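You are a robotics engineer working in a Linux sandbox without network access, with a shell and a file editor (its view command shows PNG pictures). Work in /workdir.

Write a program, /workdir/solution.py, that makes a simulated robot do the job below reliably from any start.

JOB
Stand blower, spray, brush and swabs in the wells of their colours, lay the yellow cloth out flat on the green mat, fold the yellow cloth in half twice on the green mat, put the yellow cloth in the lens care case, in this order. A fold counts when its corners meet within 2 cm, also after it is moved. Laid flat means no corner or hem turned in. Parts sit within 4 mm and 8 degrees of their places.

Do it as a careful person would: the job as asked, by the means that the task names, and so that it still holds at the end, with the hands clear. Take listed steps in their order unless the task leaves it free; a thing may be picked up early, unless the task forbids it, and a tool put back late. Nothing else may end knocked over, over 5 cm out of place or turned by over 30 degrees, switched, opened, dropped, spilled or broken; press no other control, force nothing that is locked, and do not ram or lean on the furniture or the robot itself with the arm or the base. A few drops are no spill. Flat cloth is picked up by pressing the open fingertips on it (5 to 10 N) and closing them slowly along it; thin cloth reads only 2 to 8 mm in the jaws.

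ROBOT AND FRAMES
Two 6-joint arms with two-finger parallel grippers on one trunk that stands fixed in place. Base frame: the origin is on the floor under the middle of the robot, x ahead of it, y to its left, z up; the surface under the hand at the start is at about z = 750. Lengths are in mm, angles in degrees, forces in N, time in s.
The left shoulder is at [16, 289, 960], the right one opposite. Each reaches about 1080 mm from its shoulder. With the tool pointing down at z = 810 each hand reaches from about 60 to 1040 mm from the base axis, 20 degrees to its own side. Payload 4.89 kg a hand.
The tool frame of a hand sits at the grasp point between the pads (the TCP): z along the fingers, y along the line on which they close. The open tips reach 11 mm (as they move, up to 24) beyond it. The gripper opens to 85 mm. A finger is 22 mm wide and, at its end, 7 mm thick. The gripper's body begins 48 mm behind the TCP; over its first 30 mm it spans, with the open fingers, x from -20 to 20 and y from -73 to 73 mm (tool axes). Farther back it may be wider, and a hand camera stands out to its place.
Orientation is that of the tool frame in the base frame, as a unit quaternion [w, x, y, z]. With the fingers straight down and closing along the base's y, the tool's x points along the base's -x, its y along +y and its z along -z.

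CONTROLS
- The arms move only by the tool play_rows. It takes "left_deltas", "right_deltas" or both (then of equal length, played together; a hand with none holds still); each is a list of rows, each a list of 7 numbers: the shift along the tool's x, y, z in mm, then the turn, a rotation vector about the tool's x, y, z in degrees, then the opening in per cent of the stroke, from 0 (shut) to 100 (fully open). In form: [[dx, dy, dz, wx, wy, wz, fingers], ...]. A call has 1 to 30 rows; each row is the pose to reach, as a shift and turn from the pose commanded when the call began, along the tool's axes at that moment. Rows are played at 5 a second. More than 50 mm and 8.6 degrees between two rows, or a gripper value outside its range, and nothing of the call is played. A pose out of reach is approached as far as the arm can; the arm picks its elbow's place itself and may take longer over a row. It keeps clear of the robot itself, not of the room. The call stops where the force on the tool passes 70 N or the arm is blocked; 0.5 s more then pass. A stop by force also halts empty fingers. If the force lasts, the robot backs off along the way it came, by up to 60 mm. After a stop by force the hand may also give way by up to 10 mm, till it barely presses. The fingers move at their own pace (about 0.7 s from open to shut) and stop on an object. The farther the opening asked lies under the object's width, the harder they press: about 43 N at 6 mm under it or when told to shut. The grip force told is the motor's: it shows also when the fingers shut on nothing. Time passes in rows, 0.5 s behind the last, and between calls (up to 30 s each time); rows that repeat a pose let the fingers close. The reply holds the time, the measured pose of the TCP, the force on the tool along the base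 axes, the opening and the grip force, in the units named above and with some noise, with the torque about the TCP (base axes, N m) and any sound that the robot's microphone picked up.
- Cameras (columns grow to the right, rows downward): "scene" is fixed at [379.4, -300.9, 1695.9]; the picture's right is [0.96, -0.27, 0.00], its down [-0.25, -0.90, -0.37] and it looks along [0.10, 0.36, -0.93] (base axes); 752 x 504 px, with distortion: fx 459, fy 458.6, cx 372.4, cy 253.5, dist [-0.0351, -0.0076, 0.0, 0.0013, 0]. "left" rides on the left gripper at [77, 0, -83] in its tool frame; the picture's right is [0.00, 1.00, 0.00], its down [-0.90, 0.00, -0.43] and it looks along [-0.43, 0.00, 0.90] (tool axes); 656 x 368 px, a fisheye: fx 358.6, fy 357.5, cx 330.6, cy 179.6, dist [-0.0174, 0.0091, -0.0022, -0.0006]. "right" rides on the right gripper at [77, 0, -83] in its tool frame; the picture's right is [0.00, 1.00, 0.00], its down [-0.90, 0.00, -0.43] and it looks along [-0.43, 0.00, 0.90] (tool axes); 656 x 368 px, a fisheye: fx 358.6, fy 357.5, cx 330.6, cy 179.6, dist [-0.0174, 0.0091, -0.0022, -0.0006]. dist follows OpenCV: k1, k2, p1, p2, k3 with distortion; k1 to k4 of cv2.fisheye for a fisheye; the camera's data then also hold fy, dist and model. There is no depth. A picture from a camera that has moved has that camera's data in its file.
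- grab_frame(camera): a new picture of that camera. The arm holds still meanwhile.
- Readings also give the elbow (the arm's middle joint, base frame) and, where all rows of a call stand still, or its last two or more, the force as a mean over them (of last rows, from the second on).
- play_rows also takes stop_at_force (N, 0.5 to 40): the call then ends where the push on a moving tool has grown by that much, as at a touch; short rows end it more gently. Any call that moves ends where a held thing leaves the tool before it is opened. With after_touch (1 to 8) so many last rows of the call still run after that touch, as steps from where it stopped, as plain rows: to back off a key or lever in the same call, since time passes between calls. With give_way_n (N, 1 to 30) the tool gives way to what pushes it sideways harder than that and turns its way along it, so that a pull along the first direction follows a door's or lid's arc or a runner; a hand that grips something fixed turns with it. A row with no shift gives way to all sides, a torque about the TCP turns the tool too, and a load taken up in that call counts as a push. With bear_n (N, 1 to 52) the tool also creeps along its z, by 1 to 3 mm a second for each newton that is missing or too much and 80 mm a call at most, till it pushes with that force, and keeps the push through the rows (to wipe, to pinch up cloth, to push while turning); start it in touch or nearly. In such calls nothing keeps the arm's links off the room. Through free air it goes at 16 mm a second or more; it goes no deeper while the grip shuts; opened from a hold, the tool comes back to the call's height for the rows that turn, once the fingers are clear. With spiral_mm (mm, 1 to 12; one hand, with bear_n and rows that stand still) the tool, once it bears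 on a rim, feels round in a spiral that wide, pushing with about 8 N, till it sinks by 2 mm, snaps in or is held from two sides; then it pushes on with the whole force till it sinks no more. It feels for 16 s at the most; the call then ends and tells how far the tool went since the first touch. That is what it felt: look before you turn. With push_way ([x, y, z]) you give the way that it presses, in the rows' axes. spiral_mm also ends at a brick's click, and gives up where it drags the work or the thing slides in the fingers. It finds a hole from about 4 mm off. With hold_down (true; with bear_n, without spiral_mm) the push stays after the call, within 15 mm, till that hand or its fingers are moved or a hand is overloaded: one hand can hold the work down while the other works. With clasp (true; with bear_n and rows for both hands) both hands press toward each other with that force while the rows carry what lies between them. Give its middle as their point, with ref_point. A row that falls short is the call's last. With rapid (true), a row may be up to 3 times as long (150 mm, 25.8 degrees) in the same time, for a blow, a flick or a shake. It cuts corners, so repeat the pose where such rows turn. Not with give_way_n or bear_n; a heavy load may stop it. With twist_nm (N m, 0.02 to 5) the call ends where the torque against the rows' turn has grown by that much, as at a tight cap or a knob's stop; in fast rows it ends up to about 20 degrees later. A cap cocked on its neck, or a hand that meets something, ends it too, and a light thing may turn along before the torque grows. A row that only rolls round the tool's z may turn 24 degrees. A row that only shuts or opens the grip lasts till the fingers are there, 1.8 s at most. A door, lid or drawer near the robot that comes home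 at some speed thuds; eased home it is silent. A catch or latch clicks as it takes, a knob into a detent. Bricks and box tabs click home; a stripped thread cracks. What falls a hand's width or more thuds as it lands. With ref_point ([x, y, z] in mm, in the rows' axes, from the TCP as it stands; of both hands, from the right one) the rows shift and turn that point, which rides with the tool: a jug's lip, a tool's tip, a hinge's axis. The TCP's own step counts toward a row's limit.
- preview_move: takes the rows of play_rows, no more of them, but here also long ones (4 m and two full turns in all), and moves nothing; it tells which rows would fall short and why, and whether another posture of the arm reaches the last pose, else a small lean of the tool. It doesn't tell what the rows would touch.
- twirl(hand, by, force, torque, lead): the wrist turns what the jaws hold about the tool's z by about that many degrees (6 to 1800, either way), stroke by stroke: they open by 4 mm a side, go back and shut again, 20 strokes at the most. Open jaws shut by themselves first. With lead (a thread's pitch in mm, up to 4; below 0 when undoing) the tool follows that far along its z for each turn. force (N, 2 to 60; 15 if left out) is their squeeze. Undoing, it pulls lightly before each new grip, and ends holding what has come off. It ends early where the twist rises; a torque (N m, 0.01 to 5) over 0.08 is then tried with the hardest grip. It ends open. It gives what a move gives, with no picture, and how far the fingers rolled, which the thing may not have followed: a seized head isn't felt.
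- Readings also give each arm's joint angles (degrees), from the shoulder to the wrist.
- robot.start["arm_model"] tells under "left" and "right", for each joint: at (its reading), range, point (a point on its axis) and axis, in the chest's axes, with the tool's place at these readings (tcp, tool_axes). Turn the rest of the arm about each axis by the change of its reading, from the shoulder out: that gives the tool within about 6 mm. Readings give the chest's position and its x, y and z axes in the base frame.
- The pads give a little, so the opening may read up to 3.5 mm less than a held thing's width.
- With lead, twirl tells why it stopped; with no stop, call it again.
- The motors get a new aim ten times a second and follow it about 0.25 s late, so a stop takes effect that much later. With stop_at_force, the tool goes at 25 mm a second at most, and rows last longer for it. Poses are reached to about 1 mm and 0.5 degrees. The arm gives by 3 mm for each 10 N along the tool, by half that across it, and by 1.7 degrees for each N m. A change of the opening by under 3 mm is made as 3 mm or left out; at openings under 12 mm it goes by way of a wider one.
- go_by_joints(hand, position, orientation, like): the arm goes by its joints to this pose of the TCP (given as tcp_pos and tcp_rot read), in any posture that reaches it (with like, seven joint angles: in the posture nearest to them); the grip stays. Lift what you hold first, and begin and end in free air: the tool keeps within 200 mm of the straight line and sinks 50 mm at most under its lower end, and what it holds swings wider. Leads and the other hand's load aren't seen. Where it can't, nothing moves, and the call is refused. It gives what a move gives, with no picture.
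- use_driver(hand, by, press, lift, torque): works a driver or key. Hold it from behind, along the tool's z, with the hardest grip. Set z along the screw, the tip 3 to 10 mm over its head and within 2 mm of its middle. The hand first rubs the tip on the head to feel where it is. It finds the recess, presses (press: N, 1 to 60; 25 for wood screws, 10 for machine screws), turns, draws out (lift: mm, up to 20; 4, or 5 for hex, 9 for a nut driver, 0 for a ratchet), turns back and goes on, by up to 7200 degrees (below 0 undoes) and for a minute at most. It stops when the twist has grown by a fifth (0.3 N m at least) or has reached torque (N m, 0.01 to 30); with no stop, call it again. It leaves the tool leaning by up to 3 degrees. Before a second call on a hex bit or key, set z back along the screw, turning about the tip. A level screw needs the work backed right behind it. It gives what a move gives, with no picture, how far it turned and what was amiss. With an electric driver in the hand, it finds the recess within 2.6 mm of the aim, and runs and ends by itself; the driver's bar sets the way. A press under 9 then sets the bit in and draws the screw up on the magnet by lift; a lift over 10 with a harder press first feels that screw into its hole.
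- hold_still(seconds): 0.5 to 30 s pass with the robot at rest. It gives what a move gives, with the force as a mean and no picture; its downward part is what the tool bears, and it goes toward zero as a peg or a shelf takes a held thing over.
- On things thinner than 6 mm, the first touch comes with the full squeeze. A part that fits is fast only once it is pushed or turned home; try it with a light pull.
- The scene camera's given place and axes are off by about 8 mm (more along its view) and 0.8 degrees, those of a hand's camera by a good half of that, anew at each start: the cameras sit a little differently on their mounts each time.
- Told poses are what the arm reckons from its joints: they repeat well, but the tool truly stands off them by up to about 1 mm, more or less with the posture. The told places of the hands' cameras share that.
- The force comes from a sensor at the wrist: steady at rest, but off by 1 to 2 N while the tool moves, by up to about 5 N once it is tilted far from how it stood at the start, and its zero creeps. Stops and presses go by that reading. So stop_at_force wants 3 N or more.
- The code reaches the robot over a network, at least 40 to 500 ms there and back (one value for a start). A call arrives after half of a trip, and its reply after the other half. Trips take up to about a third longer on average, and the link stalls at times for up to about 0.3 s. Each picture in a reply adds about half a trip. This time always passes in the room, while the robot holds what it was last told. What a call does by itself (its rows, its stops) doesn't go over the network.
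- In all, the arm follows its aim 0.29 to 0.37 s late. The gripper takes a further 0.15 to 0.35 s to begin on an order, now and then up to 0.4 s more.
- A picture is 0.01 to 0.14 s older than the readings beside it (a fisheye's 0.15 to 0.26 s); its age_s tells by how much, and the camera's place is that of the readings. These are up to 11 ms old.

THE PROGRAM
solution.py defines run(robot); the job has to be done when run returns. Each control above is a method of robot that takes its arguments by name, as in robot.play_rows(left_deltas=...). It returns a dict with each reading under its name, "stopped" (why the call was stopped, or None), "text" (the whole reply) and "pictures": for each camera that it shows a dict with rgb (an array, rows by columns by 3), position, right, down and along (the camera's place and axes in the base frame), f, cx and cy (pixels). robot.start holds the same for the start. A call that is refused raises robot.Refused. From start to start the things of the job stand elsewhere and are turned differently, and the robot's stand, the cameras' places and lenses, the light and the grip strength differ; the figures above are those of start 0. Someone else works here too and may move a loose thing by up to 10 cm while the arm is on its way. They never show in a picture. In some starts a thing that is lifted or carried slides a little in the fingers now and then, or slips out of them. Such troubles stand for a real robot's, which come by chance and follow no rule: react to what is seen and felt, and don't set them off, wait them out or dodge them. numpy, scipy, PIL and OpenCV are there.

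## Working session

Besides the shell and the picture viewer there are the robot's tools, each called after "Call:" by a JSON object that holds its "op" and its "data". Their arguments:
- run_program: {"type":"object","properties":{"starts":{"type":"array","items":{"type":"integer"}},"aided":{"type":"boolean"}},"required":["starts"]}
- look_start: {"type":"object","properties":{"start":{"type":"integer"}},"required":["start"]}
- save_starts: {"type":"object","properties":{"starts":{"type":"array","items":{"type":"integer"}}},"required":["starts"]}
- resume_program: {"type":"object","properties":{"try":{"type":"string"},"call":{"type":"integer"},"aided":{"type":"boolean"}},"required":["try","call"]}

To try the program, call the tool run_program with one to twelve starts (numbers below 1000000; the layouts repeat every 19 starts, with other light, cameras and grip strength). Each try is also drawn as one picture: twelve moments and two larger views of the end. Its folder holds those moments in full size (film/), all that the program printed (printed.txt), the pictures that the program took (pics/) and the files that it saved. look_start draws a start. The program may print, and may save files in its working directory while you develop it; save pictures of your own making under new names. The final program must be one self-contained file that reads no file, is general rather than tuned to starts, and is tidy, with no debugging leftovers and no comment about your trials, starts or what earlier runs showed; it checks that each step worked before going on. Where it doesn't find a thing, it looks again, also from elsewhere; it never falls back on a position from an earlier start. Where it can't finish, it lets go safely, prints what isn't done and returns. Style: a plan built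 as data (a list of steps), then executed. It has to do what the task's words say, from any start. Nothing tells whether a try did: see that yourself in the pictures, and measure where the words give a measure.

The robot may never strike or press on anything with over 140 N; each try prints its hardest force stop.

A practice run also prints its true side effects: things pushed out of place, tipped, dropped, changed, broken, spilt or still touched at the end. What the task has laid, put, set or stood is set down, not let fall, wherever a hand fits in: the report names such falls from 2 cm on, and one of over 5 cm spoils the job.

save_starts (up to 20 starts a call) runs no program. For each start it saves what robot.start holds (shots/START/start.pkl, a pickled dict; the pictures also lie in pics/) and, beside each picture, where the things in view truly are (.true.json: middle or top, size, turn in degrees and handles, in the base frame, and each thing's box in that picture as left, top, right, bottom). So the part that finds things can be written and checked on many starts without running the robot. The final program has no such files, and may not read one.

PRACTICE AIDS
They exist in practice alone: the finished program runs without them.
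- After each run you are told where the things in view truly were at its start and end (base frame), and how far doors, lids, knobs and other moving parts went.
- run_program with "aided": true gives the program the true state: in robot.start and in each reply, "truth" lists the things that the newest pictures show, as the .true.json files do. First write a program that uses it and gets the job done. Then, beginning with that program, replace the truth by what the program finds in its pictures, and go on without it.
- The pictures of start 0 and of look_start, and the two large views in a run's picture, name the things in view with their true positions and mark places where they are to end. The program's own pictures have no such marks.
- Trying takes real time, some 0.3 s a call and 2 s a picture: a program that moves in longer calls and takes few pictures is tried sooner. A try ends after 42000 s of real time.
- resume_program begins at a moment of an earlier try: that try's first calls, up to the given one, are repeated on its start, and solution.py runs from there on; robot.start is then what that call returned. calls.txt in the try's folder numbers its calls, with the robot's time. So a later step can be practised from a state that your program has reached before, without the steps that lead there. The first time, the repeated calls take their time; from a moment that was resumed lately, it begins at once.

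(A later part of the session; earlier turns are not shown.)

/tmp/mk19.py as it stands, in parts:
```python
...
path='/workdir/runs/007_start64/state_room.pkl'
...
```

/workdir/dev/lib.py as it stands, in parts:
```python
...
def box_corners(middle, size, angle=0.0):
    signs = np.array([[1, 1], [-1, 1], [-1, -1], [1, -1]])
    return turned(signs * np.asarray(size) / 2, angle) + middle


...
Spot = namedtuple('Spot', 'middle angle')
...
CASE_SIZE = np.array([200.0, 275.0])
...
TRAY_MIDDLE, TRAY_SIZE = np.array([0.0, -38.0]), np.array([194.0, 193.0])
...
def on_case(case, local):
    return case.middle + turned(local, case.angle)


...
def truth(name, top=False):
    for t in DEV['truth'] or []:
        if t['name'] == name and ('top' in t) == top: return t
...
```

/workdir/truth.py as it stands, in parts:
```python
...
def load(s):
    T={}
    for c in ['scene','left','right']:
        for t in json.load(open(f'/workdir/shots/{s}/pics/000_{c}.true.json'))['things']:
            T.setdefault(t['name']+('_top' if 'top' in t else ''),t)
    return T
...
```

View /tmp/m.jpg

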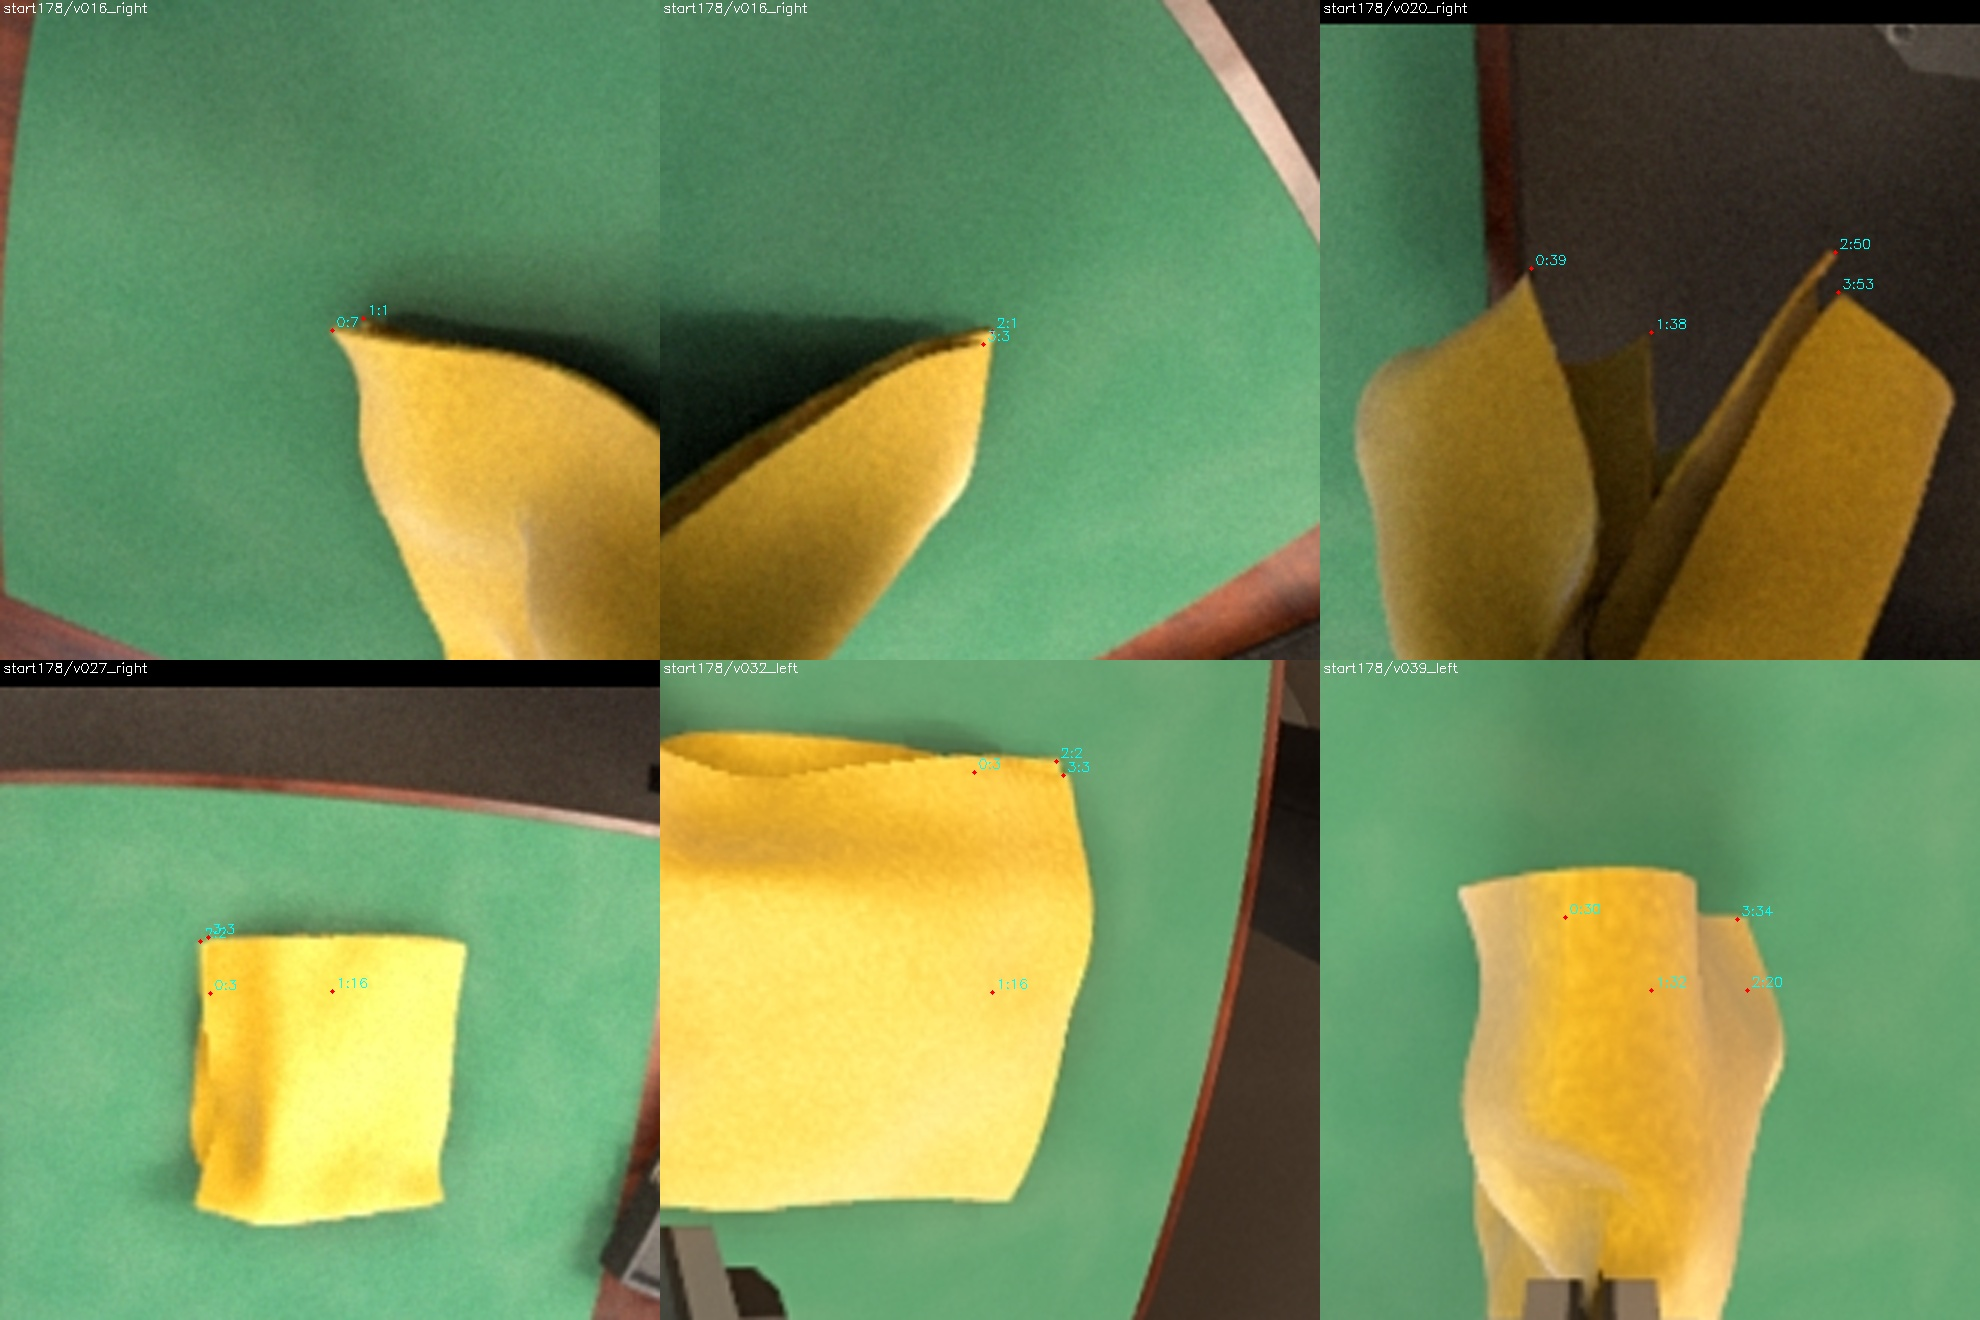

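```bash
cd /workdir; cat dev/src/40_items.py
```

```text
# ---------------------------------------------------------------- the work place

CLEAR_Z = 905.0     # a hand's grasp point at this height passes over everything on the table
ITEM_TRIES = 8


class Bench:
    """The robot and what is known of the things before it."""

    def __init__(self, robot):
        self.rig = Rig(robot)
        self.mat = None
        self.case = None
        self.case_home = None
        self.loose = {}     # item name -> where it stands on the table
        self.stood = []     # the items in their wells
        self.heap = np.zeros((0, 2))
        self.cloth = None
        self.ridge = 0      # which hem of the cloth was held last: 1 the far one, -1 the near one
        self.busy = None    # the hand that carries an item

    def on_mat(self, x, y):
        return self.mat.middle + turned([x, y], self.mat.angle)

    def idle_gap(self, hand):
        return self.rig.aim[hand].gap if hand == self.busy else OPEN

    def rest_pose(self, hand):
        return Pose(np.array([340.0, OUTWARD[hand] * 520, 1030.0]), 0.0, self.idle_gap(hand))

    def park(self, *hands):
        rig = self.rig
        away = [hand for hand in hands if norm(rig.aim[hand].pos - self.rest_pose(hand).pos) > 10]
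        if away:
            rig.move({hand: rig.over(hand, self.rest_pose(hand), CLEAR_Z) for hand in away})

    def within_reach(self, hand, pose):
        """A pose, drawn toward the shoulder as far as needed."""
        for _ in range(40):
            if self.rig.reaches(hand, pose):
                break
            pose = pose._replace(pos=pose.pos + at(unit(heading(self.rig.shoulder[hand] - pose.pos)), 0) * 10)
        return pose

    def look(self, hand, pose):
        pose = pose._replace(gap=self.idle_gap(hand))
        self.rig.go(hand, *self.rig.over(hand, pose, CLEAR_Z), hold=2)
        return self.rig.view(hand)

    def look_at(self, hand, xy, height, yaw=0.0):
        """A view with a place in the middle of the part of the picture that the fingers leave free."""
        return self.look(hand, self.within_reach(hand, camera_over(xy, height, yaw, 0.3 * (height - TABLE_Z))))

    def overview(self):
        """Views of the whole work place, from the scene camera and from both hands."""
        rig = self.rig
        self.park(*HANDS)
        views = [rig.view('scene')]
        for hand in HANDS:
            views.append(self.look_at(hand, self.on_mat(0, OUTWARD[hand] * 280), 1150))
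        return views


def survey(bench):
    """Finds the mat, measures how the cameras sit, then finds the case, the items and the cloth."""
    rig = bench.rig
    start_views = [View(picture) for picture in rig.robot.start['pictures'].values()]
    bench.park(*HANDS)
    shots = [('scene', rig.picture('scene'))]
    ahead = np.array([600.0, 0.0])
    mat = find_mat([View(shots[0][1])], ahead, 500) or find_mat(start_views, ahead, 500)
    for hand in HANDS:
        if mat is None:
            mat = find_mat([bench.look_at(hand, ahead + [0, OUTWARD[hand] * 100], 1250)], ahead, 500)
            bench.park(hand)
    if mat is None:
        raise Trouble('the green mat is not in sight')
    bench.mat = mat
    for yaw, height, back in ((80, 1010, 90), (0, 1100, 130), (-80, 1050, 110)):
        rig.move({hand: [camera_over(bench.on_mat(-40, OUTWARD[hand] * 240), height, OUTWARD[hand] * yaw, back)]
                  for hand in HANDS}, hold=2)
        shots += [(hand, rig.picture(hand)) for hand in HANDS]
    rig.mounts, misses = fit_mounts(shots, mat.middle)
    note('mounts', rig.mounts, len(misses), np.median(misses))
    views = [View(picture, rig.mounts[name]) for name, picture in shots]
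    bench.mat = find_mat(views, mat.middle, 300) or mat
    bench.case = find_case(views[:1] + views[1::2], bench.on_mat(0, 250), 300)
    if bench.case is None:
        locate_case(bench, 'left')
    take_stock(bench, views[:1] + views[2::2], bench.on_mat(0, -280), 300)


def take_stock(bench, views, near, half):
    """Notes where the loose items and the cloth are."""
    for item in ITEMS:
        if item not in bench.stood:
            place = find_item(views, item, near, half, exclude=lambda xy: in_case(bench, xy))
            if place is not None:
                bench.loose[item.name] = place
    plan = Plan(views[0], near, half, TABLE_Z + 15, 10.0)
    bench.heap = plan.xy[largest_patch(is_colour(plan.rgb, 'yellow'))]


def in_case(bench, xy):
    return box_distance(xy, bench.case.middle, CASE_SIZE, bench.case.angle) < 8


def locate_case(bench, hand, view=None):
    """Finds the case again: in a given view, then from above, then from everywhere."""
    near = bench.case.middle if bench.case else bench.on_mat(0, 250)
    case = view and find_case([view], near, 130)
    case = case or find_case([bench.look_at(hand, near, 1100)], near, 200)
    case = case or find_case(bench.overview(), bench.on_mat(0, 200), 450)
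    if not case:
        raise Trouble('the lens care case is not in sight')
    bench.case = case
    return case


# ---------------------------------------------------------------- standing the items

def obstacles(bench, but=None):
    """Places, radii and top heights of what stands about."""
    things = [(bench.loose[i.name], i.width / 2, TABLE_Z + item_height(i))
              for i in ITEMS if i.name in bench.loose and i is not but]
    things += [(on_case(bench.case, i.well), i.width / 2, CASE_FLOOR_Z + item_height(i)) for i in bench.stood]
    return things


def hand_clearance(bench, xy, yaw, but=None):
    """The room between a low hand (fingers, knuckles and camera) and the things that stand about."""
    room = [min(box_distance(place, xy, (34, 136), yaw), box_distance(place, xy - unit(yaw) * 70, (50, 40), yaw) + 25) - radius
            for place, radius, _ in obstacles(bench, but)]
    return min(room, default=100.0)


def grasp_yaw(bench, hand, item, place, liked):
    def merit(yaw):
        tips = place + np.outer([-1, 1], unit(yaw + 90)) * (item.width / 2 + 16)
        cloth = min(norm(bench.heap[:, None] - tips).min(initial=30.0), 30)
        return min(hand_clearance(bench, place, yaw, item), 25) + 0.4 * cloth - 0.02 * abs(yaw - liked)
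    return max(bench.rig.bearing(hand, place) + np.arange(-140, 141, 10), key=merit)


def carry_path(bench, item, start, goal):
    """Poses that take an item from one pose to another, as low as the things on the way allow."""
    count = int(max(norm(goal.pos[:2] - start.pos[:2]) / 15, 1)) + 1
    poses = [between(start, goal, share) for share in np.linspace(0, 1, count + 1)]
    xy = np.array([pose.pos[:2] for pose in poses])
    foot = np.full(len(xy), MAT_Z + 12)
    foot[box_distance(xy, bench.case.middle, CASE_SIZE, bench.case.angle) < 45] = CASE_TOP_Z + 14
    if len(bench.heap):
        foot[norm(xy[:, None] - bench.heap).min(axis=1) < item.width / 2 + 12] = TABLE_Z + 70
    for place, radius, top in obstacles(bench, item):
        for k, pose in enumerate(poses):
            if norm(xy[k] - place) < radius + item.width / 2 + 8 or \
                    box_distance(place, xy[k], (30, item.width + 24), pose.yaw) < radius + 4:
                foot[k] = max(foot[k], top + 10)
            elif box_distance(place, xy[k], (40, 140), pose.yaw) < radius + 6:
                foot[k] = max(foot[k], top - item.grip_height - 5)
    foot = ndimage.maximum_filter1d(foot, 3)
    foot = np.max(foot - 15 * np.abs(np.arange(len(xy))[:, None] - np.arange(len(xy))), axis=1)
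    lifted = [pose._replace(pos=at(pose.pos, z + item.grip_height)) for pose, z in zip(poses, foot)]
    bends = [k for k in range(len(xy)) if k in (0, len(xy) - 1) or abs(foot[k - 1] - 2 * foot[k] + foot[k + 1]) > 1]
    return [lifted[k] for k in bends] + [goal]


def holds(rig, hand, item):
    return -4.5 < rig.width(hand) - item.width < 7


def backed(pose, length):
    """A pose drawn back along its fingers."""
    return pose._replace(pos=pose.pos - rotation(pose).apply([0, 0, length]))


def seize(bench, hand, item, grip):
    """Goes on to a grip and shuts the fingers on an item; False if they meet something or miss it."""
    rig = bench.rig
    if not rig.go(hand, grip, step=5, stop_at_force=5):
        rig.go(hand, grip._replace(gap=item.width + 6), grip._replace(gap=item.width - 7), hold=1)
        if holds(rig, hand, item):
            bench.loose.pop(item.name, None)
            bench.busy = hand
            return True
    rig.go(hand, rig.changed(hand, gap=grip.gap), backed(grip, 70))
    return False


def let_go(bench, hand, item):
    """Opens the fingers round an item and draws them clear of it."""
    rig, bench.busy = bench.rig, None
    loose = rig.changed(hand, gap=min(item.width + 24, 60))
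    rig.go(hand, loose, hold=2)
    rig.go(hand, backed(loose, item_height(item) - item.grip_height + 35), step=15)


def put_down(bench, hand, item):
    """Lowers the held item till it touches, and lets go."""
    bench.rig.go(hand, bench.rig.changed(hand, -45), step=4, stop_at_force=4)
    let_go(bench, hand, item)


def set_down(bench, hand, item):
    """Stands the held item on a free place of the mat; it may hang lower in the fingers than it was taken."""
    rig, place = bench.rig, free_spot(bench, item)
    above = rig.changed(hand, pos=at(place, MAT_Z + item.grip_height + 10))
    rig.go(hand, *[pose._replace(pos=pose.pos + 25 * UP) for pose in carry_path(bench, item, rig.aim[hand], above)], step=30)
    put_down(bench, hand, item)
    bench.loose[item.name] = place


def room_at(bench, item, xy):
    """How far a place is from the other things."""
    return min(*[norm(xy - place) - radius for place, radius, _ in obstacles(bench, item)],
               box_distance(xy, bench.case.middle, CASE_SIZE, bench.case.angle) + 20,
               norm(bench.heap - xy).min(initial=200.0) + 20)


def mat_places(bench):
    return [bench.on_mat(x - 10, y - 20) for x, y in grid((80, 20), (100, 20))]


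def free_spot(bench, item):
    """A place on the mat, clear of other things, that both hands reach."""
    places = [xy for xy in mat_places(bench) if all(bench.rig.reaches(h, Pose(at(xy, CLEAR_Z), 0.0, OPEN), 25) for h in HANDS)]
    return max(places, key=lambda xy: min(room_at(bench, item, xy), 95) - 0.05 * norm(xy - bench.on_mat(-40, -60)))


def nearest_hand(bench, xy):
    return min(HANDS, key=lambda hand: norm(xy - bench.rig.shoulder[hand][:2]))


def tug_cloth_off(bench, hand, item):
    """Draws the cloth a little away from an item that it touches."""
    rig, place = bench.rig, bench.loose[item.name]
    view = bench.look(hand, camera_over(place, 1030, rig.yaws(hand, place, heading(bench.heap.mean(axis=0) - place), 360)[0], 12))
    plan = Plan(view, place, 150, TABLE_Z + 25, 2.0)
    yellow = ndimage.binary_opening(is_colour(plan.rgb, 'yellow'), np.ones((3, 3)))
    note('cloth gap', norm(plan.xy[yellow] - place).min(initial=99.0) - item.width / 2)
    if norm(plan.xy[yellow] - place).min(initial=99.0) > item.width / 2 + 8:
        return
    inner = plan.xy[ndimage.binary_erosion(yellow, iterations=7)]
    for xy in sorted(inner, key=lambda xy: abs(norm(xy - place) - 55))[:400:10]:
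        end = xy + unit(heading(bench.heap.mean(axis=0) - place)) * 45
        for yaw in rig.yaws(hand, xy, heading(place - xy), 45):
            if all(hand_clearance(bench, p, yaw) > 12 and rig.reaches(hand, Pose(at(p, CLEAR_Z), yaw, 0.0)) for p in (xy, end)):
                if pinch(rig, {hand: Pose(at(xy, CLEAR_Z), yaw, 40.0)}):
                    rig.go(hand, rig.changed(hand, pos=at(end, rig.aim[hand].pos[2] + 10)), step=8)
                    release(rig, [hand], 44)
                return


def pick_item(bench, hand, item, liked_yaw):
    """Takes an upright item from the table; False if it is not standing where it was last seen, or is missed."""
    rig = bench.rig
    gap = item.width + 24
    if norm(bench.heap - bench.loose[item.name]).min(initial=99.0) < item.width / 2 + 25:
        tug_cloth_off(bench, hand, item)
    place, height = bench.loose[item.name], CLEAR_Z
    for _ in range(5):
        yaw = grasp_yaw(bench, hand, item, place, liked_yaw) if height == CLEAR_Z else rig.aim[hand].yaw
        pose = Pose(at(place, height), yaw, gap)
        if not rig.reaches(hand, pose):
            return False
        rig.go(hand, *(rig.over(hand, pose, CLEAR_Z) if height == CLEAR_Z else [pose]), hold=2)
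        view = rig.view(hand)
        seen = find_item([view], item, place, 130, exclude=lambda xy: in_case(bench, xy))
        if seen is None or norm(seen - place) < 15 and not stands_at(view, item, at(seen, TABLE_Z), bench.case, 15):
            del bench.loose[item.name]
            return False
        shift, place = norm(seen - place), seen
        bench.loose[item.name] = place
        if height < CLEAR_Z and shift < 4:
            rig.go(hand, pose._replace(pos=at(place, height)))
            return seize(bench, hand, item, rig.changed(hand, pos=at(place, TABLE_Z + item.grip_height)))
        height = CLEAR_Z if shift > 15 else TABLE_Z + item_height(item) + tip_reach(gap) + 8
    return False


def well_poses(bench, hand, item):
    """Where the hand holds an item to look at its well, and where the item then stands in it."""
    well = on_case(bench.case, item.well)
    for yaw in (*bench.rig.yaws(hand, well, bench.case.angle + 180, 360), *bench.rig.yaws(hand, well, bench.case.angle, 360)):
        across = unit(bench.case.angle + 90)
        looking = Pose(at(well - 45 * across, CASE_TOP_Z + 18 + item.grip_height), yaw, item.width - 7)
        seated = looking._replace(pos=at(well, CASE_FLOOR_Z + item.grip_height))
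        if all(bench.rig.reaches(hand, p._replace(pos=at(p.pos, CLEAR_Z + 20))) for p in (looking, seated)):
            return looking, seated
    return None


def lower_into(rig, hand, mouth):
    """Lowers an item from 9 mm over its well, feeling round the rim if it catches; True once it is in."""
    def depth():
        return mouth.pos[2] - 9 - rig.pos(hand)[2]

    rig.go(hand, mouth._replace(pos=at(mouth.pos, rig.aim[hand].pos[2])), mouth, step=15, hold=1)
    rig.go(hand, mouth._replace(pos=mouth.pos - [0, 0, 38]), step=3, stop_at_force=5)
    caught = depth()
    note('depth', caught)
    if caught > 11:
        return True
    rig.go(hand, rig.aim[hand], hold=2, bear_n=9, spiral_mm=5)
    note('spiral', depth(), rig.pos(hand) - mouth.pos)
    return depth() > min(caught + 9, 11)


def put_in_well(bench, hand, item):
    """Stands the held item in its well; False if it had to be put down elsewhere."""
    rig = bench.rig
    empty = [i for i in ITEMS if i not in bench.stood]
    for _ in range(3):
        poses = well_poses(bench, hand, item)
        if poses is None:
            break
        looking, seated = poses
        rig.go(hand, *carry_path(bench, item, rig.aim[hand], looking), step=35, hold=2)
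        view = rig.view(hand)
        slide = slid_by(view, item, rig.pos(hand) - item.grip_height * UP, bench.case)
        if slide is None:
            break
        case = find_well(view, bench.case, item, empty)
        if case is None:
            rig.go(hand, rig.changed(hand, 170), hold=2)
            locate_case(bench, hand, rig.view(hand))
            continue
        bench.case = case
        height = WELL_TOP_Z + 9 + item.grip_height + max(slide - 2, 0)
        if lower_into(rig, hand, seated._replace(pos=at(on_case(case, item.well), height))):
            let_go(bench, hand, item)
            return True
        rig.go(hand, rig.changed(hand, 30), step=15)
        break
    set_down(bench, hand, item)
    return False


def stands_in_well(bench, hand, item):
    """Looks at a well from its side, and from another side if that shows something amiss."""
    rig = bench.rig
    for side in (-1, 1):
        well = on_case(bench.case, item.well)
        pose = camera_over(well + unit(bench.case.angle + 90) * side * 120, 1010,
                           rig.yaws(hand, well, bench.case.angle)[0], 50)
        view = bench.look(hand, bench.within_reach(hand, pose))
        case = locate_case(bench, hand, view)
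        if stands_at(view, item, at(on_case(case, item.well), CASE_FLOOR_Z), case, 6.5):
            return True
    return False


def stand_item(bench, item):
    rig = bench.rig
    for _ in range(ITEM_TRIES):
        try:
            if item.name not in bench.loose and not set_upright(bench, item):
                continue
            above = Pose(at(bench.loose[item.name], CLEAR_Z), 0.0, OPEN)
            takers = [hand for hand in HANDS[::-1] if rig.reaches(hand, above, 20)]
            if not takers:
                raise Trouble(f'the {item.name} is out of reach')
            hand = next((h for h in takers if well_poses(bench, h, item)), takers[0])
            bench.park(other(hand))
            poses = well_poses(bench, hand, item)
            if (pick_item(bench, hand, item, poses[0].yaw if poses else rig.aim[hand].yaw)
                    and put_in_well(bench, hand, item) and stands_in_well(bench, hand, item)):
                bench.stood.append(item)
                return
        except (Slipped, Blocked) as mishap:
            note('MISHAP', mishap)
            bench.loose.pop(item.name, None)
            clear_hands(bench)
    raise Trouble(f'the {item.name} does not stand in its well')


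def check_items(bench):
    """Stands again what no longer stands properly in its well."""
    bench.park('right')
    row = on_case(bench.case, (0, -60))
    view = bench.look('left', bench.within_reach('left', camera_over(row, 1080, bench.rig.yaws('left', row, bench.case.angle)[0], 80)))
    case = locate_case(bench, 'left', view)
    for item in list(bench.stood):
        if not stands_at(view, item, at(on_case(case, item.well), CASE_FLOOR_Z), case, 6.5):
            bench.park('right')
            if not stands_in_well(bench, 'left', item):
                bench.stood.remove(item)
                stand_item(bench, item)


def clear_hands(bench):
    """After a mishap: opens the hands where they are and draws them back, up and apart."""
    rig, bench.busy = bench.rig, None
    for hand in HANDS:
        rig.sync(hand)
        for move in (lambda: rig.changed(hand, gap=min(rig.width(hand) + 30, OPEN)), lambda: backed(rig.aim[hand], 40),
                     lambda: rig.changed(hand, pos=rig.aim[hand].pos + [0, OUTWARD[hand] * 25, 60])):
            with contextlib.suppress(Slipped, Blocked):
                rig.go(hand, move(), step=20, hold=1)


# ---------------------------------------------------------------- fallen items

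def sight_item(bench, item, near=None):
    """How an item lies or stands, from two close views of each patch of its colour in turn."""
    if near is None:
        views = bench.overview()
        bench.case = find_case(views, bench.case.middle, 130) or bench.case
        places = paint_places(views, item, bench.case, bench.mat.middle)
    for place in [near] if near is not None else places[:5]:
        hand = nearest_hand(bench, place)
        if bench.rig.reaches(hand, Pose(at(place, CLEAR_Z), 0.0, OPEN)):
            bench.park(other(hand))
            sight = fit_item([bench.look_at(hand, place + [0, side], 1000) for side in (-75, 75)], item, place, bench.case)
            if sight:
                return sight
    return None if near is None else sight_item(bench, item)


def grip_on(bench, item, sight, yaw, lean):
    """The pose that has the fingertips round an item's body, leaning toward its foot and clear of the ground."""
    pose = Pose(None, yaw, item.width + 20, -unit(heading(sight.axis)) * lean)
    way = rotation(pose).apply([0, 0, 1])
    tips = sight.foot + sight.axis * (item.grip_height - 23) + way * 13 * norm(np.cross(way, sight.axis))
    lowest = (CASE_FLOOR_Z + 2 if in_case(bench, tips[:2]) else MAT_Z) + 2 + 11 * unit(lean)[1]
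    return pose._replace(pos=tips - way * (max(lowest - tips[2], 0) / -way[2] + 23))


def erecting(bench, hand, item, sight):
    """The grip on a lying item, the pose in which it then stands on the same spot, and the room for both; or None."""
    xy, way, tilt = (sight.foot + 30 * sight.axis)[:2], heading(sight.axis), tilt_of(sight.axis)
    for yaw in bench.rig.yaws(hand, xy, way, 360):
        grip = grip_on(bench, item, sight, yaw, min(tilt - 35, 55))
        stand = grip._replace(lean=grip.lean + unit(way) * tilt)
        foot = (rotation(stand) * rotation(grip).inv()).apply(sight.foot - grip.pos)
        stand = stand._replace(pos=at(xy, MAT_Z + 12) - foot, gap=item.width - 7)
        if all(bench.rig.reaches(hand, pose._replace(pos=at(pose.pos, z)), 25) for pose in (grip, stand) for z in (780, CLEAR_Z)):
            swept = xy + np.outer(np.linspace(-150, 120, 10), unit(way))
            beyond = box_distance(swept, bench.on_mat(-100, 0), MAT_SIZE + [200, 60], bench.mat.angle).max()
            return grip, stand, min(*(room_at(bench, item, p) - 75 for p in swept), -beyond)
    return None


def finger_rooms(bench, grip):
    """How far the left and the right finger of an upright hand are from the case's walls and wells."""
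    rims = [np.linspace(a, b, 100) for a, b in CASE_WALLS] + [item.well + item.well_radius * CIRCLE for item in ITEMS]
    return [box_distance(on_case(bench.case, np.concatenate(rims)), grip.pos[:2] + unit(grip.yaw + side) * (grip.gap / 2 + 5),
                         (22, 10), grip.yaw).min() for side in (90, -90)]


def roll_aside(bench, hand, item, sight, way):
    """Rolls a lying item along a heading under the fingertips; tells the place."""
    rig, body = bench.rig, sight.foot + 35 * sight.axis
    touch_down(rig, {hand: Pose(at(body[:2] + unit(way), CLEAR_Z), rig.yaws(hand, body, way)[0], 14.0)}, 3, body[2] + item.width / 2)
    rig.go(hand, rig.changed(hand, pos=rig.aim[hand].pos + at(unit(way) * 42, 0)), step=4, bear_n=3)
    rig.go(hand, rig.changed(hand, 60), step=20)
    return body[:2] + unit(way) * 25


def fetch(bench, item, sight):
    """Lays a lying item where there is room to stand it up, or rolls it to where it can be taken; tells the place."""
    rig, way = bench.rig, heading(sight.axis)
    options = []
    for hand, xy, goal in itertools.product(HANDS, mat_places(bench)[::3], range(-135, 136, 45)):
        plan = erecting(bench, hand, item, Sight(at(xy - 30 * unit(goal), MAT_Z + item.width / 2), at(unit(goal), 0)))
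        for yaw in rig.yaws(hand, sight.foot, way) if plan else []:
            grip = grip_on(bench, item, sight, yaw, 0)
            laid = Pose(at(xy, grip.pos[2] + 8), yaw + wrap(goal - way), item.width - 7)
            if all(rig.reaches(hand, pose._replace(pos=at(pose.pos, CLEAR_Z))) for pose in (grip, laid)):
                options.append((min(plan[2], 25) + min(hand_clearance(bench, grip.pos[:2], yaw, item), 10)
                                - 0.03 * abs(laid.yaw - yaw) - 0.02 * norm(laid.pos - grip.pos), hand, grip, laid))
    if not options:
        raise Trouble(f'the {item.name} lies out of reach')
    _, hand, grip, laid = max(options, key=lambda option: option[0])
    bench.park(other(hand))
    rig.go(hand, *rig.over(hand, backed(grip, 45), CLEAR_Z))
    left, right = finger_rooms(bench, grip)
    note('rooms', left, right)
    if min(left, right) < 1 or not seize(bench, hand, item, grip):
        return roll_aside(bench, hand, item, sight, grip.yaw + (90 if left > right else -90))
    way_there = np.linspace(grip.pos[:2], laid.pos[:2], 12)
    crowded = any(norm(way_there - place).min() < radius + 85 for place, radius, _ in obstacles(bench, item))
    rig.go(hand, *rig.over(hand, laid, CLEAR_Z if crowded else grip.pos[2] + 42), step=25)
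    rig.go(hand, rig.changed(hand, -45), step=3, stop_at_force=4)
    let_go(bench, hand, item)
    return laid.pos[:2]


def set_upright(bench, item):
    """Finds an item that is lost, has fallen or sits askew, and stands it on the mat; False if that fails."""
    rig, near = bench.rig, None
    for fetched in range(4):
        sight = sight_item(bench, item, near)
        if sight is None:
            return False
        xy, tilt = sight.foot[:2], tilt_of(sight.axis)
        note('SIGHT', sight, tilt)
        if tilt < 12 and not in_case(bench, xy):
            bench.loose[item.name] = xy
            return True
        if tilt < 50:
            hand = nearest_hand(bench, xy)
            bench.park(other(hand))
            grip = grip_on(bench, item, sight, grasp_yaw(bench, hand, item, xy, rig.yaws(hand, xy, bench.case.angle)[0]), tilt)
            rig.go(hand, *rig.over(hand, backed(grip, 65), CLEAR_Z))
            if not seize(bench, hand, item, grip):
                return False
            rig.go(hand, backed(rig.aim[hand], 30), backed(rig.aim[hand], 40)._replace(lean=(0.0, 0.0)), step=10)
            set_down(bench, hand, item)
            return True
        plans = [(hand, *plan) for hand in HANDS if (plan := erecting(bench, hand, item, sight))]
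        hand, grip, stand, room = max(plans, key=lambda plan: plan[3], default=(None, None, None, -np.inf))
        if room > -25 * min(fetched, 2) and not in_case(bench, xy):
            bench.park(other(hand))
            rig.go(hand, *rig.over(hand, backed(grip, 45), CLEAR_Z))
            if not seize(bench, hand, item, grip):
                return False
            rig.go(hand, rig.changed(hand, 22), stand._replace(pos=stand.pos + 8 * UP), stand, step=15)
            put_down(bench, hand, item)
            bench.loose[item.name] = (sight.foot + 30 * sight.axis)[:2]
            return True
        near = fetch(bench, item, sight)
    return False


# ---------------------------------------------------------------- making room on the mat

WORK_SIZE = MAT_SIZE + [40, -10]


def free_table(views, case, near):
    """A map of how far each place is from anything that lies on the table, the case apart."""
    plans = [Plan(view, near, 420, TABLE_Z, 3.0) for view in views]
    bare = np.any([(is_colour(p.rgb, 'wood') | is_colour(p.rgb, 'green')) & p.seen for p in plans], axis=0)
    bare |= box_distance(plans[0].xy, case.middle, CASE_SIZE, case.angle) < 18
    return plans[0], ndimage.distance_transform_edt(~ndimage.binary_opening(~bare, np.ones((4, 4)))) * 3.0


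def slide_case(bench, goal):
    """Takes the case by a wall of its tray and slides it to a place."""
    rig, hand = bench.rig, 'left'
    bench.park(other(hand))
    for attempt in range(5):
        case = locate_case(bench, hand)
        miss, turn = norm(goal.middle - case.middle), wrap(goal.angle - case.angle)
        if miss < 12 + 4 * attempt and abs(turn) < 6 + 3 * attempt:
            return
        grips = []
        for local, along in (((0, -136), 0), ((-98.5, -45), 90), ((98.5, -45), 90)):
            xy = on_case(case, local)
            for yaw in rig.yaws(hand, xy, case.angle + along):
                pose = Pose(at(xy, CASE_TOP_Z + 6), yaw, 24.0)
                end = Pose(at(on_case(goal, local), CASE_TOP_Z + 10), yaw + turn, 0.0)
                if all(rig.reaches(hand, p._replace(pos=at(p.pos, CLEAR_Z))) for p in (pose, end)):
                    grips.append((min(hand_clearance(bench, xy, yaw), 50) - 0.3 * xy[1] - 0.05 * abs(yaw), pose, end))
        if not grips or attempt == 4:
            break
        _, pose, end = max(grips, key=lambda grip: grip[0])
        with contextlib.suppress(Slipped, Blocked):
            rig.go(hand, *rig.over(hand, backed(pose, 26), CLEAR_Z))
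            if not rig.go(hand, pose, step=5, stop_at_force=6):
                rig.go(hand, pose._replace(gap=0.0), hold=1)
                if rig.width(hand) > 0.4:
                    rig.go(hand, rig.changed(hand, 4), hold=2)
                    rig.go(hand, between(rig.aim[hand], end, 0.03), between(rig.aim[hand], end, 0.97), end, step=8)
                    rig.go(hand, rig.changed(hand, -4), step=2)
        rig.go(hand, rig.changed(hand, gap=24.0))
        rig.go(hand, rig.changed(hand, 40))
    raise Trouble('the case could not be slid')


def make_room(bench):
    """Slides the case off the part of the mat that the cloth needs."""
    bench.park('right')
    view = bench.look_at('left', bench.case.middle + [30, 60], 1150)
    case = locate_case(bench, 'left', view)
    rim = np.concatenate([on_case(case, np.linspace(a, b, 25)) for a, b in CASE_WALLS[:4]])

    wells = on_case(case, [item.well for item in ITEMS])

    def overlap(shift):
        """How far the case is in the way of the cloth, or its items in the way of a hand's camera."""
        return max(0, *(-box_distance(points + shift, bench.mat.middle, WORK_SIZE + [0, 2 * more], bench.mat.angle).min()
                        for points, more in ((rim, 0), (wells, 78))))

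    if overlap(np.zeros(2)) < 15:
        return
    views = [view, bench.look_at('left', case.middle + [60, 140], 1120, -70), bench.rig.view('scene')]
    plan, room = free_table(views, case, case.middle + [0, 60])
    front = turned(rim - bench.mat.middle, -bench.mat.angle)[:, 0].min() + MAT_SIZE[0] / 2
    over_table = rim[turned(rim - bench.mat.middle, -bench.mat.angle)[:, 0] > 50 - MAT_SIZE[0] / 2]

    def cost(shift):
        tight = max(15 - min(plan.read(room, over_table + shift * [1, share]).min() for share in (0.5, 1)), 0)
        return norm(shift) + 6 * overlap(shift) + 30 * tight + 30 * max(min(front, 0) - front - shift[0], 0)

    shift = min(grid((60, 10), (110, 5)) + [-20, 110], key=cost)
    note('shift', shift, cost(shift))
    bench.case_home = bench.case_home or case
    slide_case(bench, Spot(case.middle + shift, case.angle))


def case_back(bench):
    if bench.case_home is not None:
        slide_case(bench, bench.case_home)
        bench.case_home = None
```

```bash
cd /workdir; cat truth.py | head -30; python - <<'E'
import sys; sys.path.insert(0,'/workdir')
import truth, numpy as np, json, glob
for s in range(19):
    T={}
    for f in glob.glob(f'shots/{s}/pics/*.true.json'):
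        d=json.load(open(f)); d=d if isinstance(d,list) else d.get('things',d)
        for t in d: T[(t['name'],'top' in t)]=t
    c=T[('lens care case',False)]; m=T[('green mat',True)]
    print(s, 'case',c['middle'][:2],c.get('turn'),'mat',m['top'][:2],m.get('turn'), 'rel',np.subtract(c['middle'][:2],m['top'][:2]).round())
E
cat dev/mock.py; cat /tmp/mk19.py
```

```text
import json,pickle,sys,numpy as np
def load(s):
    T={}
    for c in ['scene','left','right']:
        for t in json.load(open(f'/workdir/shots/{s}/pics/000_{c}.true.json'))['things']:
            T.setdefault(t['name']+('_top' if 'top' in t else ''),t)
    return T
def rect(c,size,yaw):
    a=np.radians(yaw);R=np.array([[np.cos(a),-np.sin(a)],[np.sin(a),np.cos(a)]])
    return np.array([R@np.array([sx*size[0]/2,sy*size[1]/2])+c[:2] for sx,sy in[(1,1),(-1,1),(-1,-1),(1,-1)]])
import sys, os; sys.path.insert(0,'/workdir'); sys.path.insert(0,'/workdir/dev')
os.makedirs('/tmp/mock_start%s'%(sys.argv[1] if len(sys.argv)>1 else 0),exist_ok=True); os.chdir('/tmp/mock_start%s'%(sys.argv[1] if len(sys.argv)>1 else 0))
import lib; from lib import *
st=pickle.load(open('/workdir/shots/7/start.pkl','rb'))
CAM=np.array([[0,1,0],[-.9026,0,-.4305],[-.4305,0,.9026]]).T
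class Mock:
    class Refused(Exception): pass
    def __init__(s,shapes,readings):
        s.start={**st,**readings}; s.r={k:v for k,v in s.start.items() if k!='pictures'}; s.shapes=shapes; s.t=0; s.held=False
    def pose(s,h):
        w,x,y,z=s.r[h+'_tcp_rot']; return np.array(s.r[h+'_tcp_pos'],float),Rot.from_quat([x,y,z,w])
    def play_rows(s,**k):
        stopped=None
        for h in HANDS:
            rows=k.get(h+'_deltas')
            if not rows: continue
            assert 1<=len(rows)<=30
            p,R=s.pose(h); last=(np.zeros(3),Rot.identity())
            if 'stop_at_force' in k: rows=rows[:max(len(rows)//5,1)]; stopped='touch'
            for r in rows:
                q=Rot.from_rotvec(r[3:6],degrees=True)
                assert norm(r[:3]-last[0])<=50 and np.degrees((last[1].inv()*q).magnitude())<=8.6,(r,last)
                last=(np.array(r[:3]),q)
            p=p+R.apply(last[0]); R=R*last[1]; g=rows[-1][6]*.85
            if 'bear_n' in k: p[2]=777
            if p[2]<772: print('LOW',h,p)
            if g==0: s.held=True
            if g>0 and s.held and s.r[h+'_width']<3: s.held=False; s.shapes=s.shapes[1:] or s.shapes
            x,y,z,w=R.as_quat(); s.r.update({h+'_tcp_pos':p.tolist(),h+'_tcp_rot':[w,x,y,z],h+'_width':max(g,2.)})
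        s.t+=len(k.get("left_deltas") or k["right_deltas"])*.2+.7
        return {**s.r,'stopped':stopped,'text':'','time_s':s.t}
    def grab_frame(s,camera):
        pic=dict(st['pictures'][camera])
        if camera!='scene':
            p,R=s.pose(camera); pic['position']=p+R.apply([77,0,-83]); A=R.as_matrix()@CAM
            pic['right'],pic['down'],pic['along']=A.T
        v=View(pic); H,W=v.rgb.shape[:2]; px=np.stack(np.meshgrid(np.arange(W),np.arange(H)),-1).reshape(-1,2)
        xy=v.on_level(px,754); im=np.zeros((H*W,3),np.uint8)+[110,50,35]
        im[box_distance(xy,[544,10],MAT_SIZE)<0]=[70,140,95]
        poly=s.shapes[0]
        if s.held and len(s.shapes)==3: poly=box_corners([545,55],[124,150],2)
        im=im.reshape(H,W,3).astype(np.uint8)
        if len(poly)==4: poly=np.concatenate([np.linspace(a,b,30) for a,b in zip(poly,np.roll(poly,-1,0))])
        uv=v.project(np.column_stack([poly,np.full(len(poly),754)])); uv=uv[uv[:,0]>-999]
        if len(uv): cv2.fillPoly(im,[np.int32(uv*16)],(230,185,50),shift=4)
        pic['rgb']=im
        return {'pictures':{camera:pic},'time_s':s.t}
def rec(n):
    d=pickle.load(open(f'/workdir/runs/{n}_right.pkl','rb')); t=[x for x in d['truth'] if x['name']=='yellow cloth'][0]; m=[x for x in d['truth'] if x['name']=='green mat'][0]
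    return find_cloth([View(d['pic'],d['mount'])],t['centre'][:2]).outline[::2]-m['top'][:2]+[544,10]
if __name__=='__main__':
    shapes=[rec('007_start64/v106'),rec('007_start64/v117'),rec('007_start49/v161'),rec('007_start73/v178'),rec('007_start64/v137')+[0,20],box_corners([545,5],[124,246],2),box_corners([545,66],[128,130],2),box_corners([550,290],[128,130],-19)]
    path='/workdir/runs/007_start64/state_room.pkl'
    b=load_state(Spy(Mock(shapes,pickle.load(open(path,'rb'))['readings'])),path); b.rig.mounts={}
    lib.locate_case=lambda bench,hand,view=None: bench.case
    for f in (lay_flat,fold_once,fold_again,pack): f(b); print('done',f.__name__,DEV['t'])
    hang_out(b,b.cloth,0); b.cloth=see_cloth(b,b.cloth.middle); give_up_hold(b); print(search_cloth(b))
import sys; sys.argv=['x','171']; sys.path.insert(0,'/workdir/dev')
from mock import *
exec(open('/workdir/dev/e19.py').read(), lib.__dict__)
path='/workdir/runs/007_start64/state_room.pkl'
def bench(shapes):
    m=Mock(shapes,pickle.load(open(path,'rb'))['readings']); b=load_state(Spy(m),path); b.rig.mounts={}; return b,m
lib.locate_case=lambda bench,hand,view=None: bench.case
lib.find_case=lambda *a: None
V0=dict(V)
def stage(f,shapes,pushes=()):
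    b,m=bench(shapes); pushes=list(pushes); di=lib.smooth
    def d(*a): di(*a); m.shapes=pushes.pop(0)
    lib.smooth=d
    if f is not lay_flat: see_cloth(b,shapes[0].mean(0))
    f(b); lib.smooth=di; print('done',f.__name__,round(DEV['t']),end='; '); import shutil; shutil.copy('log.txt',f'log_{f.__name__}.txt')
for st in (171,173,176,178):
    vs,more=lib.TABLE[st]; V.update(V0); V.update(tol=36,**more); V.update(vs[0]); print('\n',st,end=' ')
    stage(lay_flat,[rec('007_start64/v117'),rec('007_start49/v161'),box_corners([564,2],[232,246],2)],[[box_corners([545,2],[246,246],1)]])
    stage(fold_once,[box_corners([545,2],[246,246],1),box_corners([545,6],[128,246],35)])
    def f2(b): lib.fold2(b,vs)
    stage(f2,[box_corners([545,6],[128,246],35),box_corners([520,-4],[126,126],1)])
    b,m=bench([0]); tray=on_case(b.case,TRAY_MIDDLE)
    stage(pack,[box_corners([520,-4],[126,126],1),box_corners(tray,[126,126],b.case.angle)])
stage(fold_again,[box_corners([545,6],[128,246],35),box_corners([520,-4],[126,126],1)])Traceback (most recent call last):
  File "<stdin>", line 9, in <module>
KeyError: 'middle'
```

```bash
cd /workdir; python - <<'E'
import sys; sys.path.insert(0,'/workdir')
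import truth, numpy as np
T=truth.load(0); print(T['lens care case'], T['green mat_top'])
sys.path.insert(0,'dev'); from lib import *
for s in range(19):
    T=truth.load(s); c=T['lens care case']; m=T['green mat_top']
    cc=np.array(c['centre'][:2]); mm=np.array(m['top'][:2]); a=c.get('yaw',c.get('turn',c.get('yaw_deg')))
    k=box_corners(cc,CASE_SIZE,a)-mm
    print(s,'case',cc,a,'mat',mm,'rel',(cc-mm).round(),'min y',k[:,1].min().round(),'min x',k[:,0].min().round(),'tray',on_case(Spot(cc,a),TRAY_MIDDLE).round())
E
```

```text
{'name': 'lens care case', 'centre': [581.0, 244.0, 766.0], 'size': [200.0, 275.0, 28.0], 'yaw': -1.0, 'tilt': 1, 'foot_top_z': [750.0, 781.0], 'box': [338, 115, 449, 234]} {'name': 'green mat', 'top': [544.0, 60.0, 752.0], 'size': [320.0, 296.0], 'yaw': -90.0}Traceback (most recent call last):
  File "<stdin>", line 6, in <module>
AttributeError: 'function' object has no attribute 'load'
```

```bash
cd /workdir; python - <<'E'
import sys; sys.path.insert(0,'/workdir'); sys.path.insert(0,'dev'); from lib import *
import truth as tr
for s in range(19):
    T=tr.load(s); c=T['lens care case']; m=T['green mat_top']
    cc=np.array(c['centre'][:2]); mm=np.array(m['top'][:2]); a=c['yaw']
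    k=box_corners(cc,CASE_SIZE,a)-mm
    print(s,'case',cc,a,'mat',mm,m['yaw'],'rel',(cc-mm).round(),'min y',k[:,1].min().round(),'min x',k[:,0].min().round(),'tray',on_case(Spot(cc,a),TRAY_MIDDLE).round())
E
```

```text
0 case [581. 244.] -1.0 mat [544.  60.] -90.0 rel [ 37. 184.] min y 45.0 min x -65.0 tray [580. 206.]
1 case [565. 178.] 69.0 mat [544.  10.] -90.0 rel [ 21. 168.] min y 25.0 min x -143.0 tray [600. 164.]
2 case [632. 308.] 0.0 mat [594.  60.] -90.0 rel [ 38. 248.] min y 110.0 min x -62.0 tray [632. 270.]
3 case [794. 278.] 92.0 mat [694.  60.] -90.0 rel [100. 218.] min y 113.0 min x -41.0 tray [832. 279.]
4 case [523. 428.] 93.0 mat [494. 110.] -90.0 rel [ 29. 318.] min y 211.0 min x -114.0 tray [561. 430.]
5 case [655. 334.] 18.0 mat [644.  60.] -90.0 rel [ 11. 274.] min y 112.0 min x -127.0 tray [667. 298.]
6 case [779. 188.] -112.0 mat [694.  10.] -90.0 rel [ 85. 178.] min y 34.0 min x -80.0 tray [744. 202.]
7 case [563. 177.] -19.0 mat [544.  10.] -90.0 rel [ 19. 167.] min y 4.0 min x -120.0 tray [551. 141.]
8 case [535. 241.] 98.0 mat [494.  60.] -90.0 rel [ 41. 181.] min y 63.0 min x -109.0 tray [573. 246.]
9 case [654. 271.] -32.0 mat [644.  60.] -90.0 rel [ 10. 211.] min y 41.0 min x -148.0 tray [634. 239.]
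10 case [677. 358.] -167.0 mat [644.  10.] -90.0 rel [ 33. 348.] min y 192.0 min x -95.0 tray [668. 395.]
11 case [635. 244.] -118.0 mat [544.  60.] -90.0 rel [ 91. 184.] min y 31.0 min x -77.0 tray [601. 262.]
12 case [568. 440.] 29.0 mat [544. 110.] -90.0 rel [ 24. 330.] min y 161.0 min x -130.0 tray [586. 407.]
13 case [686. 236.] 17.0 mat [644.  60.] -90.0 rel [ 42. 176.] min y 15.0 min x -94.0 tray [697. 200.]
14 case [593. 179.] 41.0 mat [494.  10.] -90.0 rel [ 99. 169.] min y -0.0 min x -67.0 tray [618. 150.]
15 case [517. 356.] 20.0 mat [494.  10.] -90.0 rel [ 23. 346.] min y 183.0 min x -118.0 tray [530. 320.]
16 case [718. 335.] -176.0 mat [694.  10.] -90.0 rel [ 24. 325.] min y 181.0 min x -85.0 tray [715. 373.]
17 case [797. 215.] 80.0 mat [694.  10.] -90.0 rel [103. 205.] min y 83.0 min x -50.0 tray [834. 208.]
18 case [513. 549.] 167.0 mat [494. 160.] -90.0 rel [ 19. 389.] min y 233.0 min x -109.0 tray [522. 586.]
```

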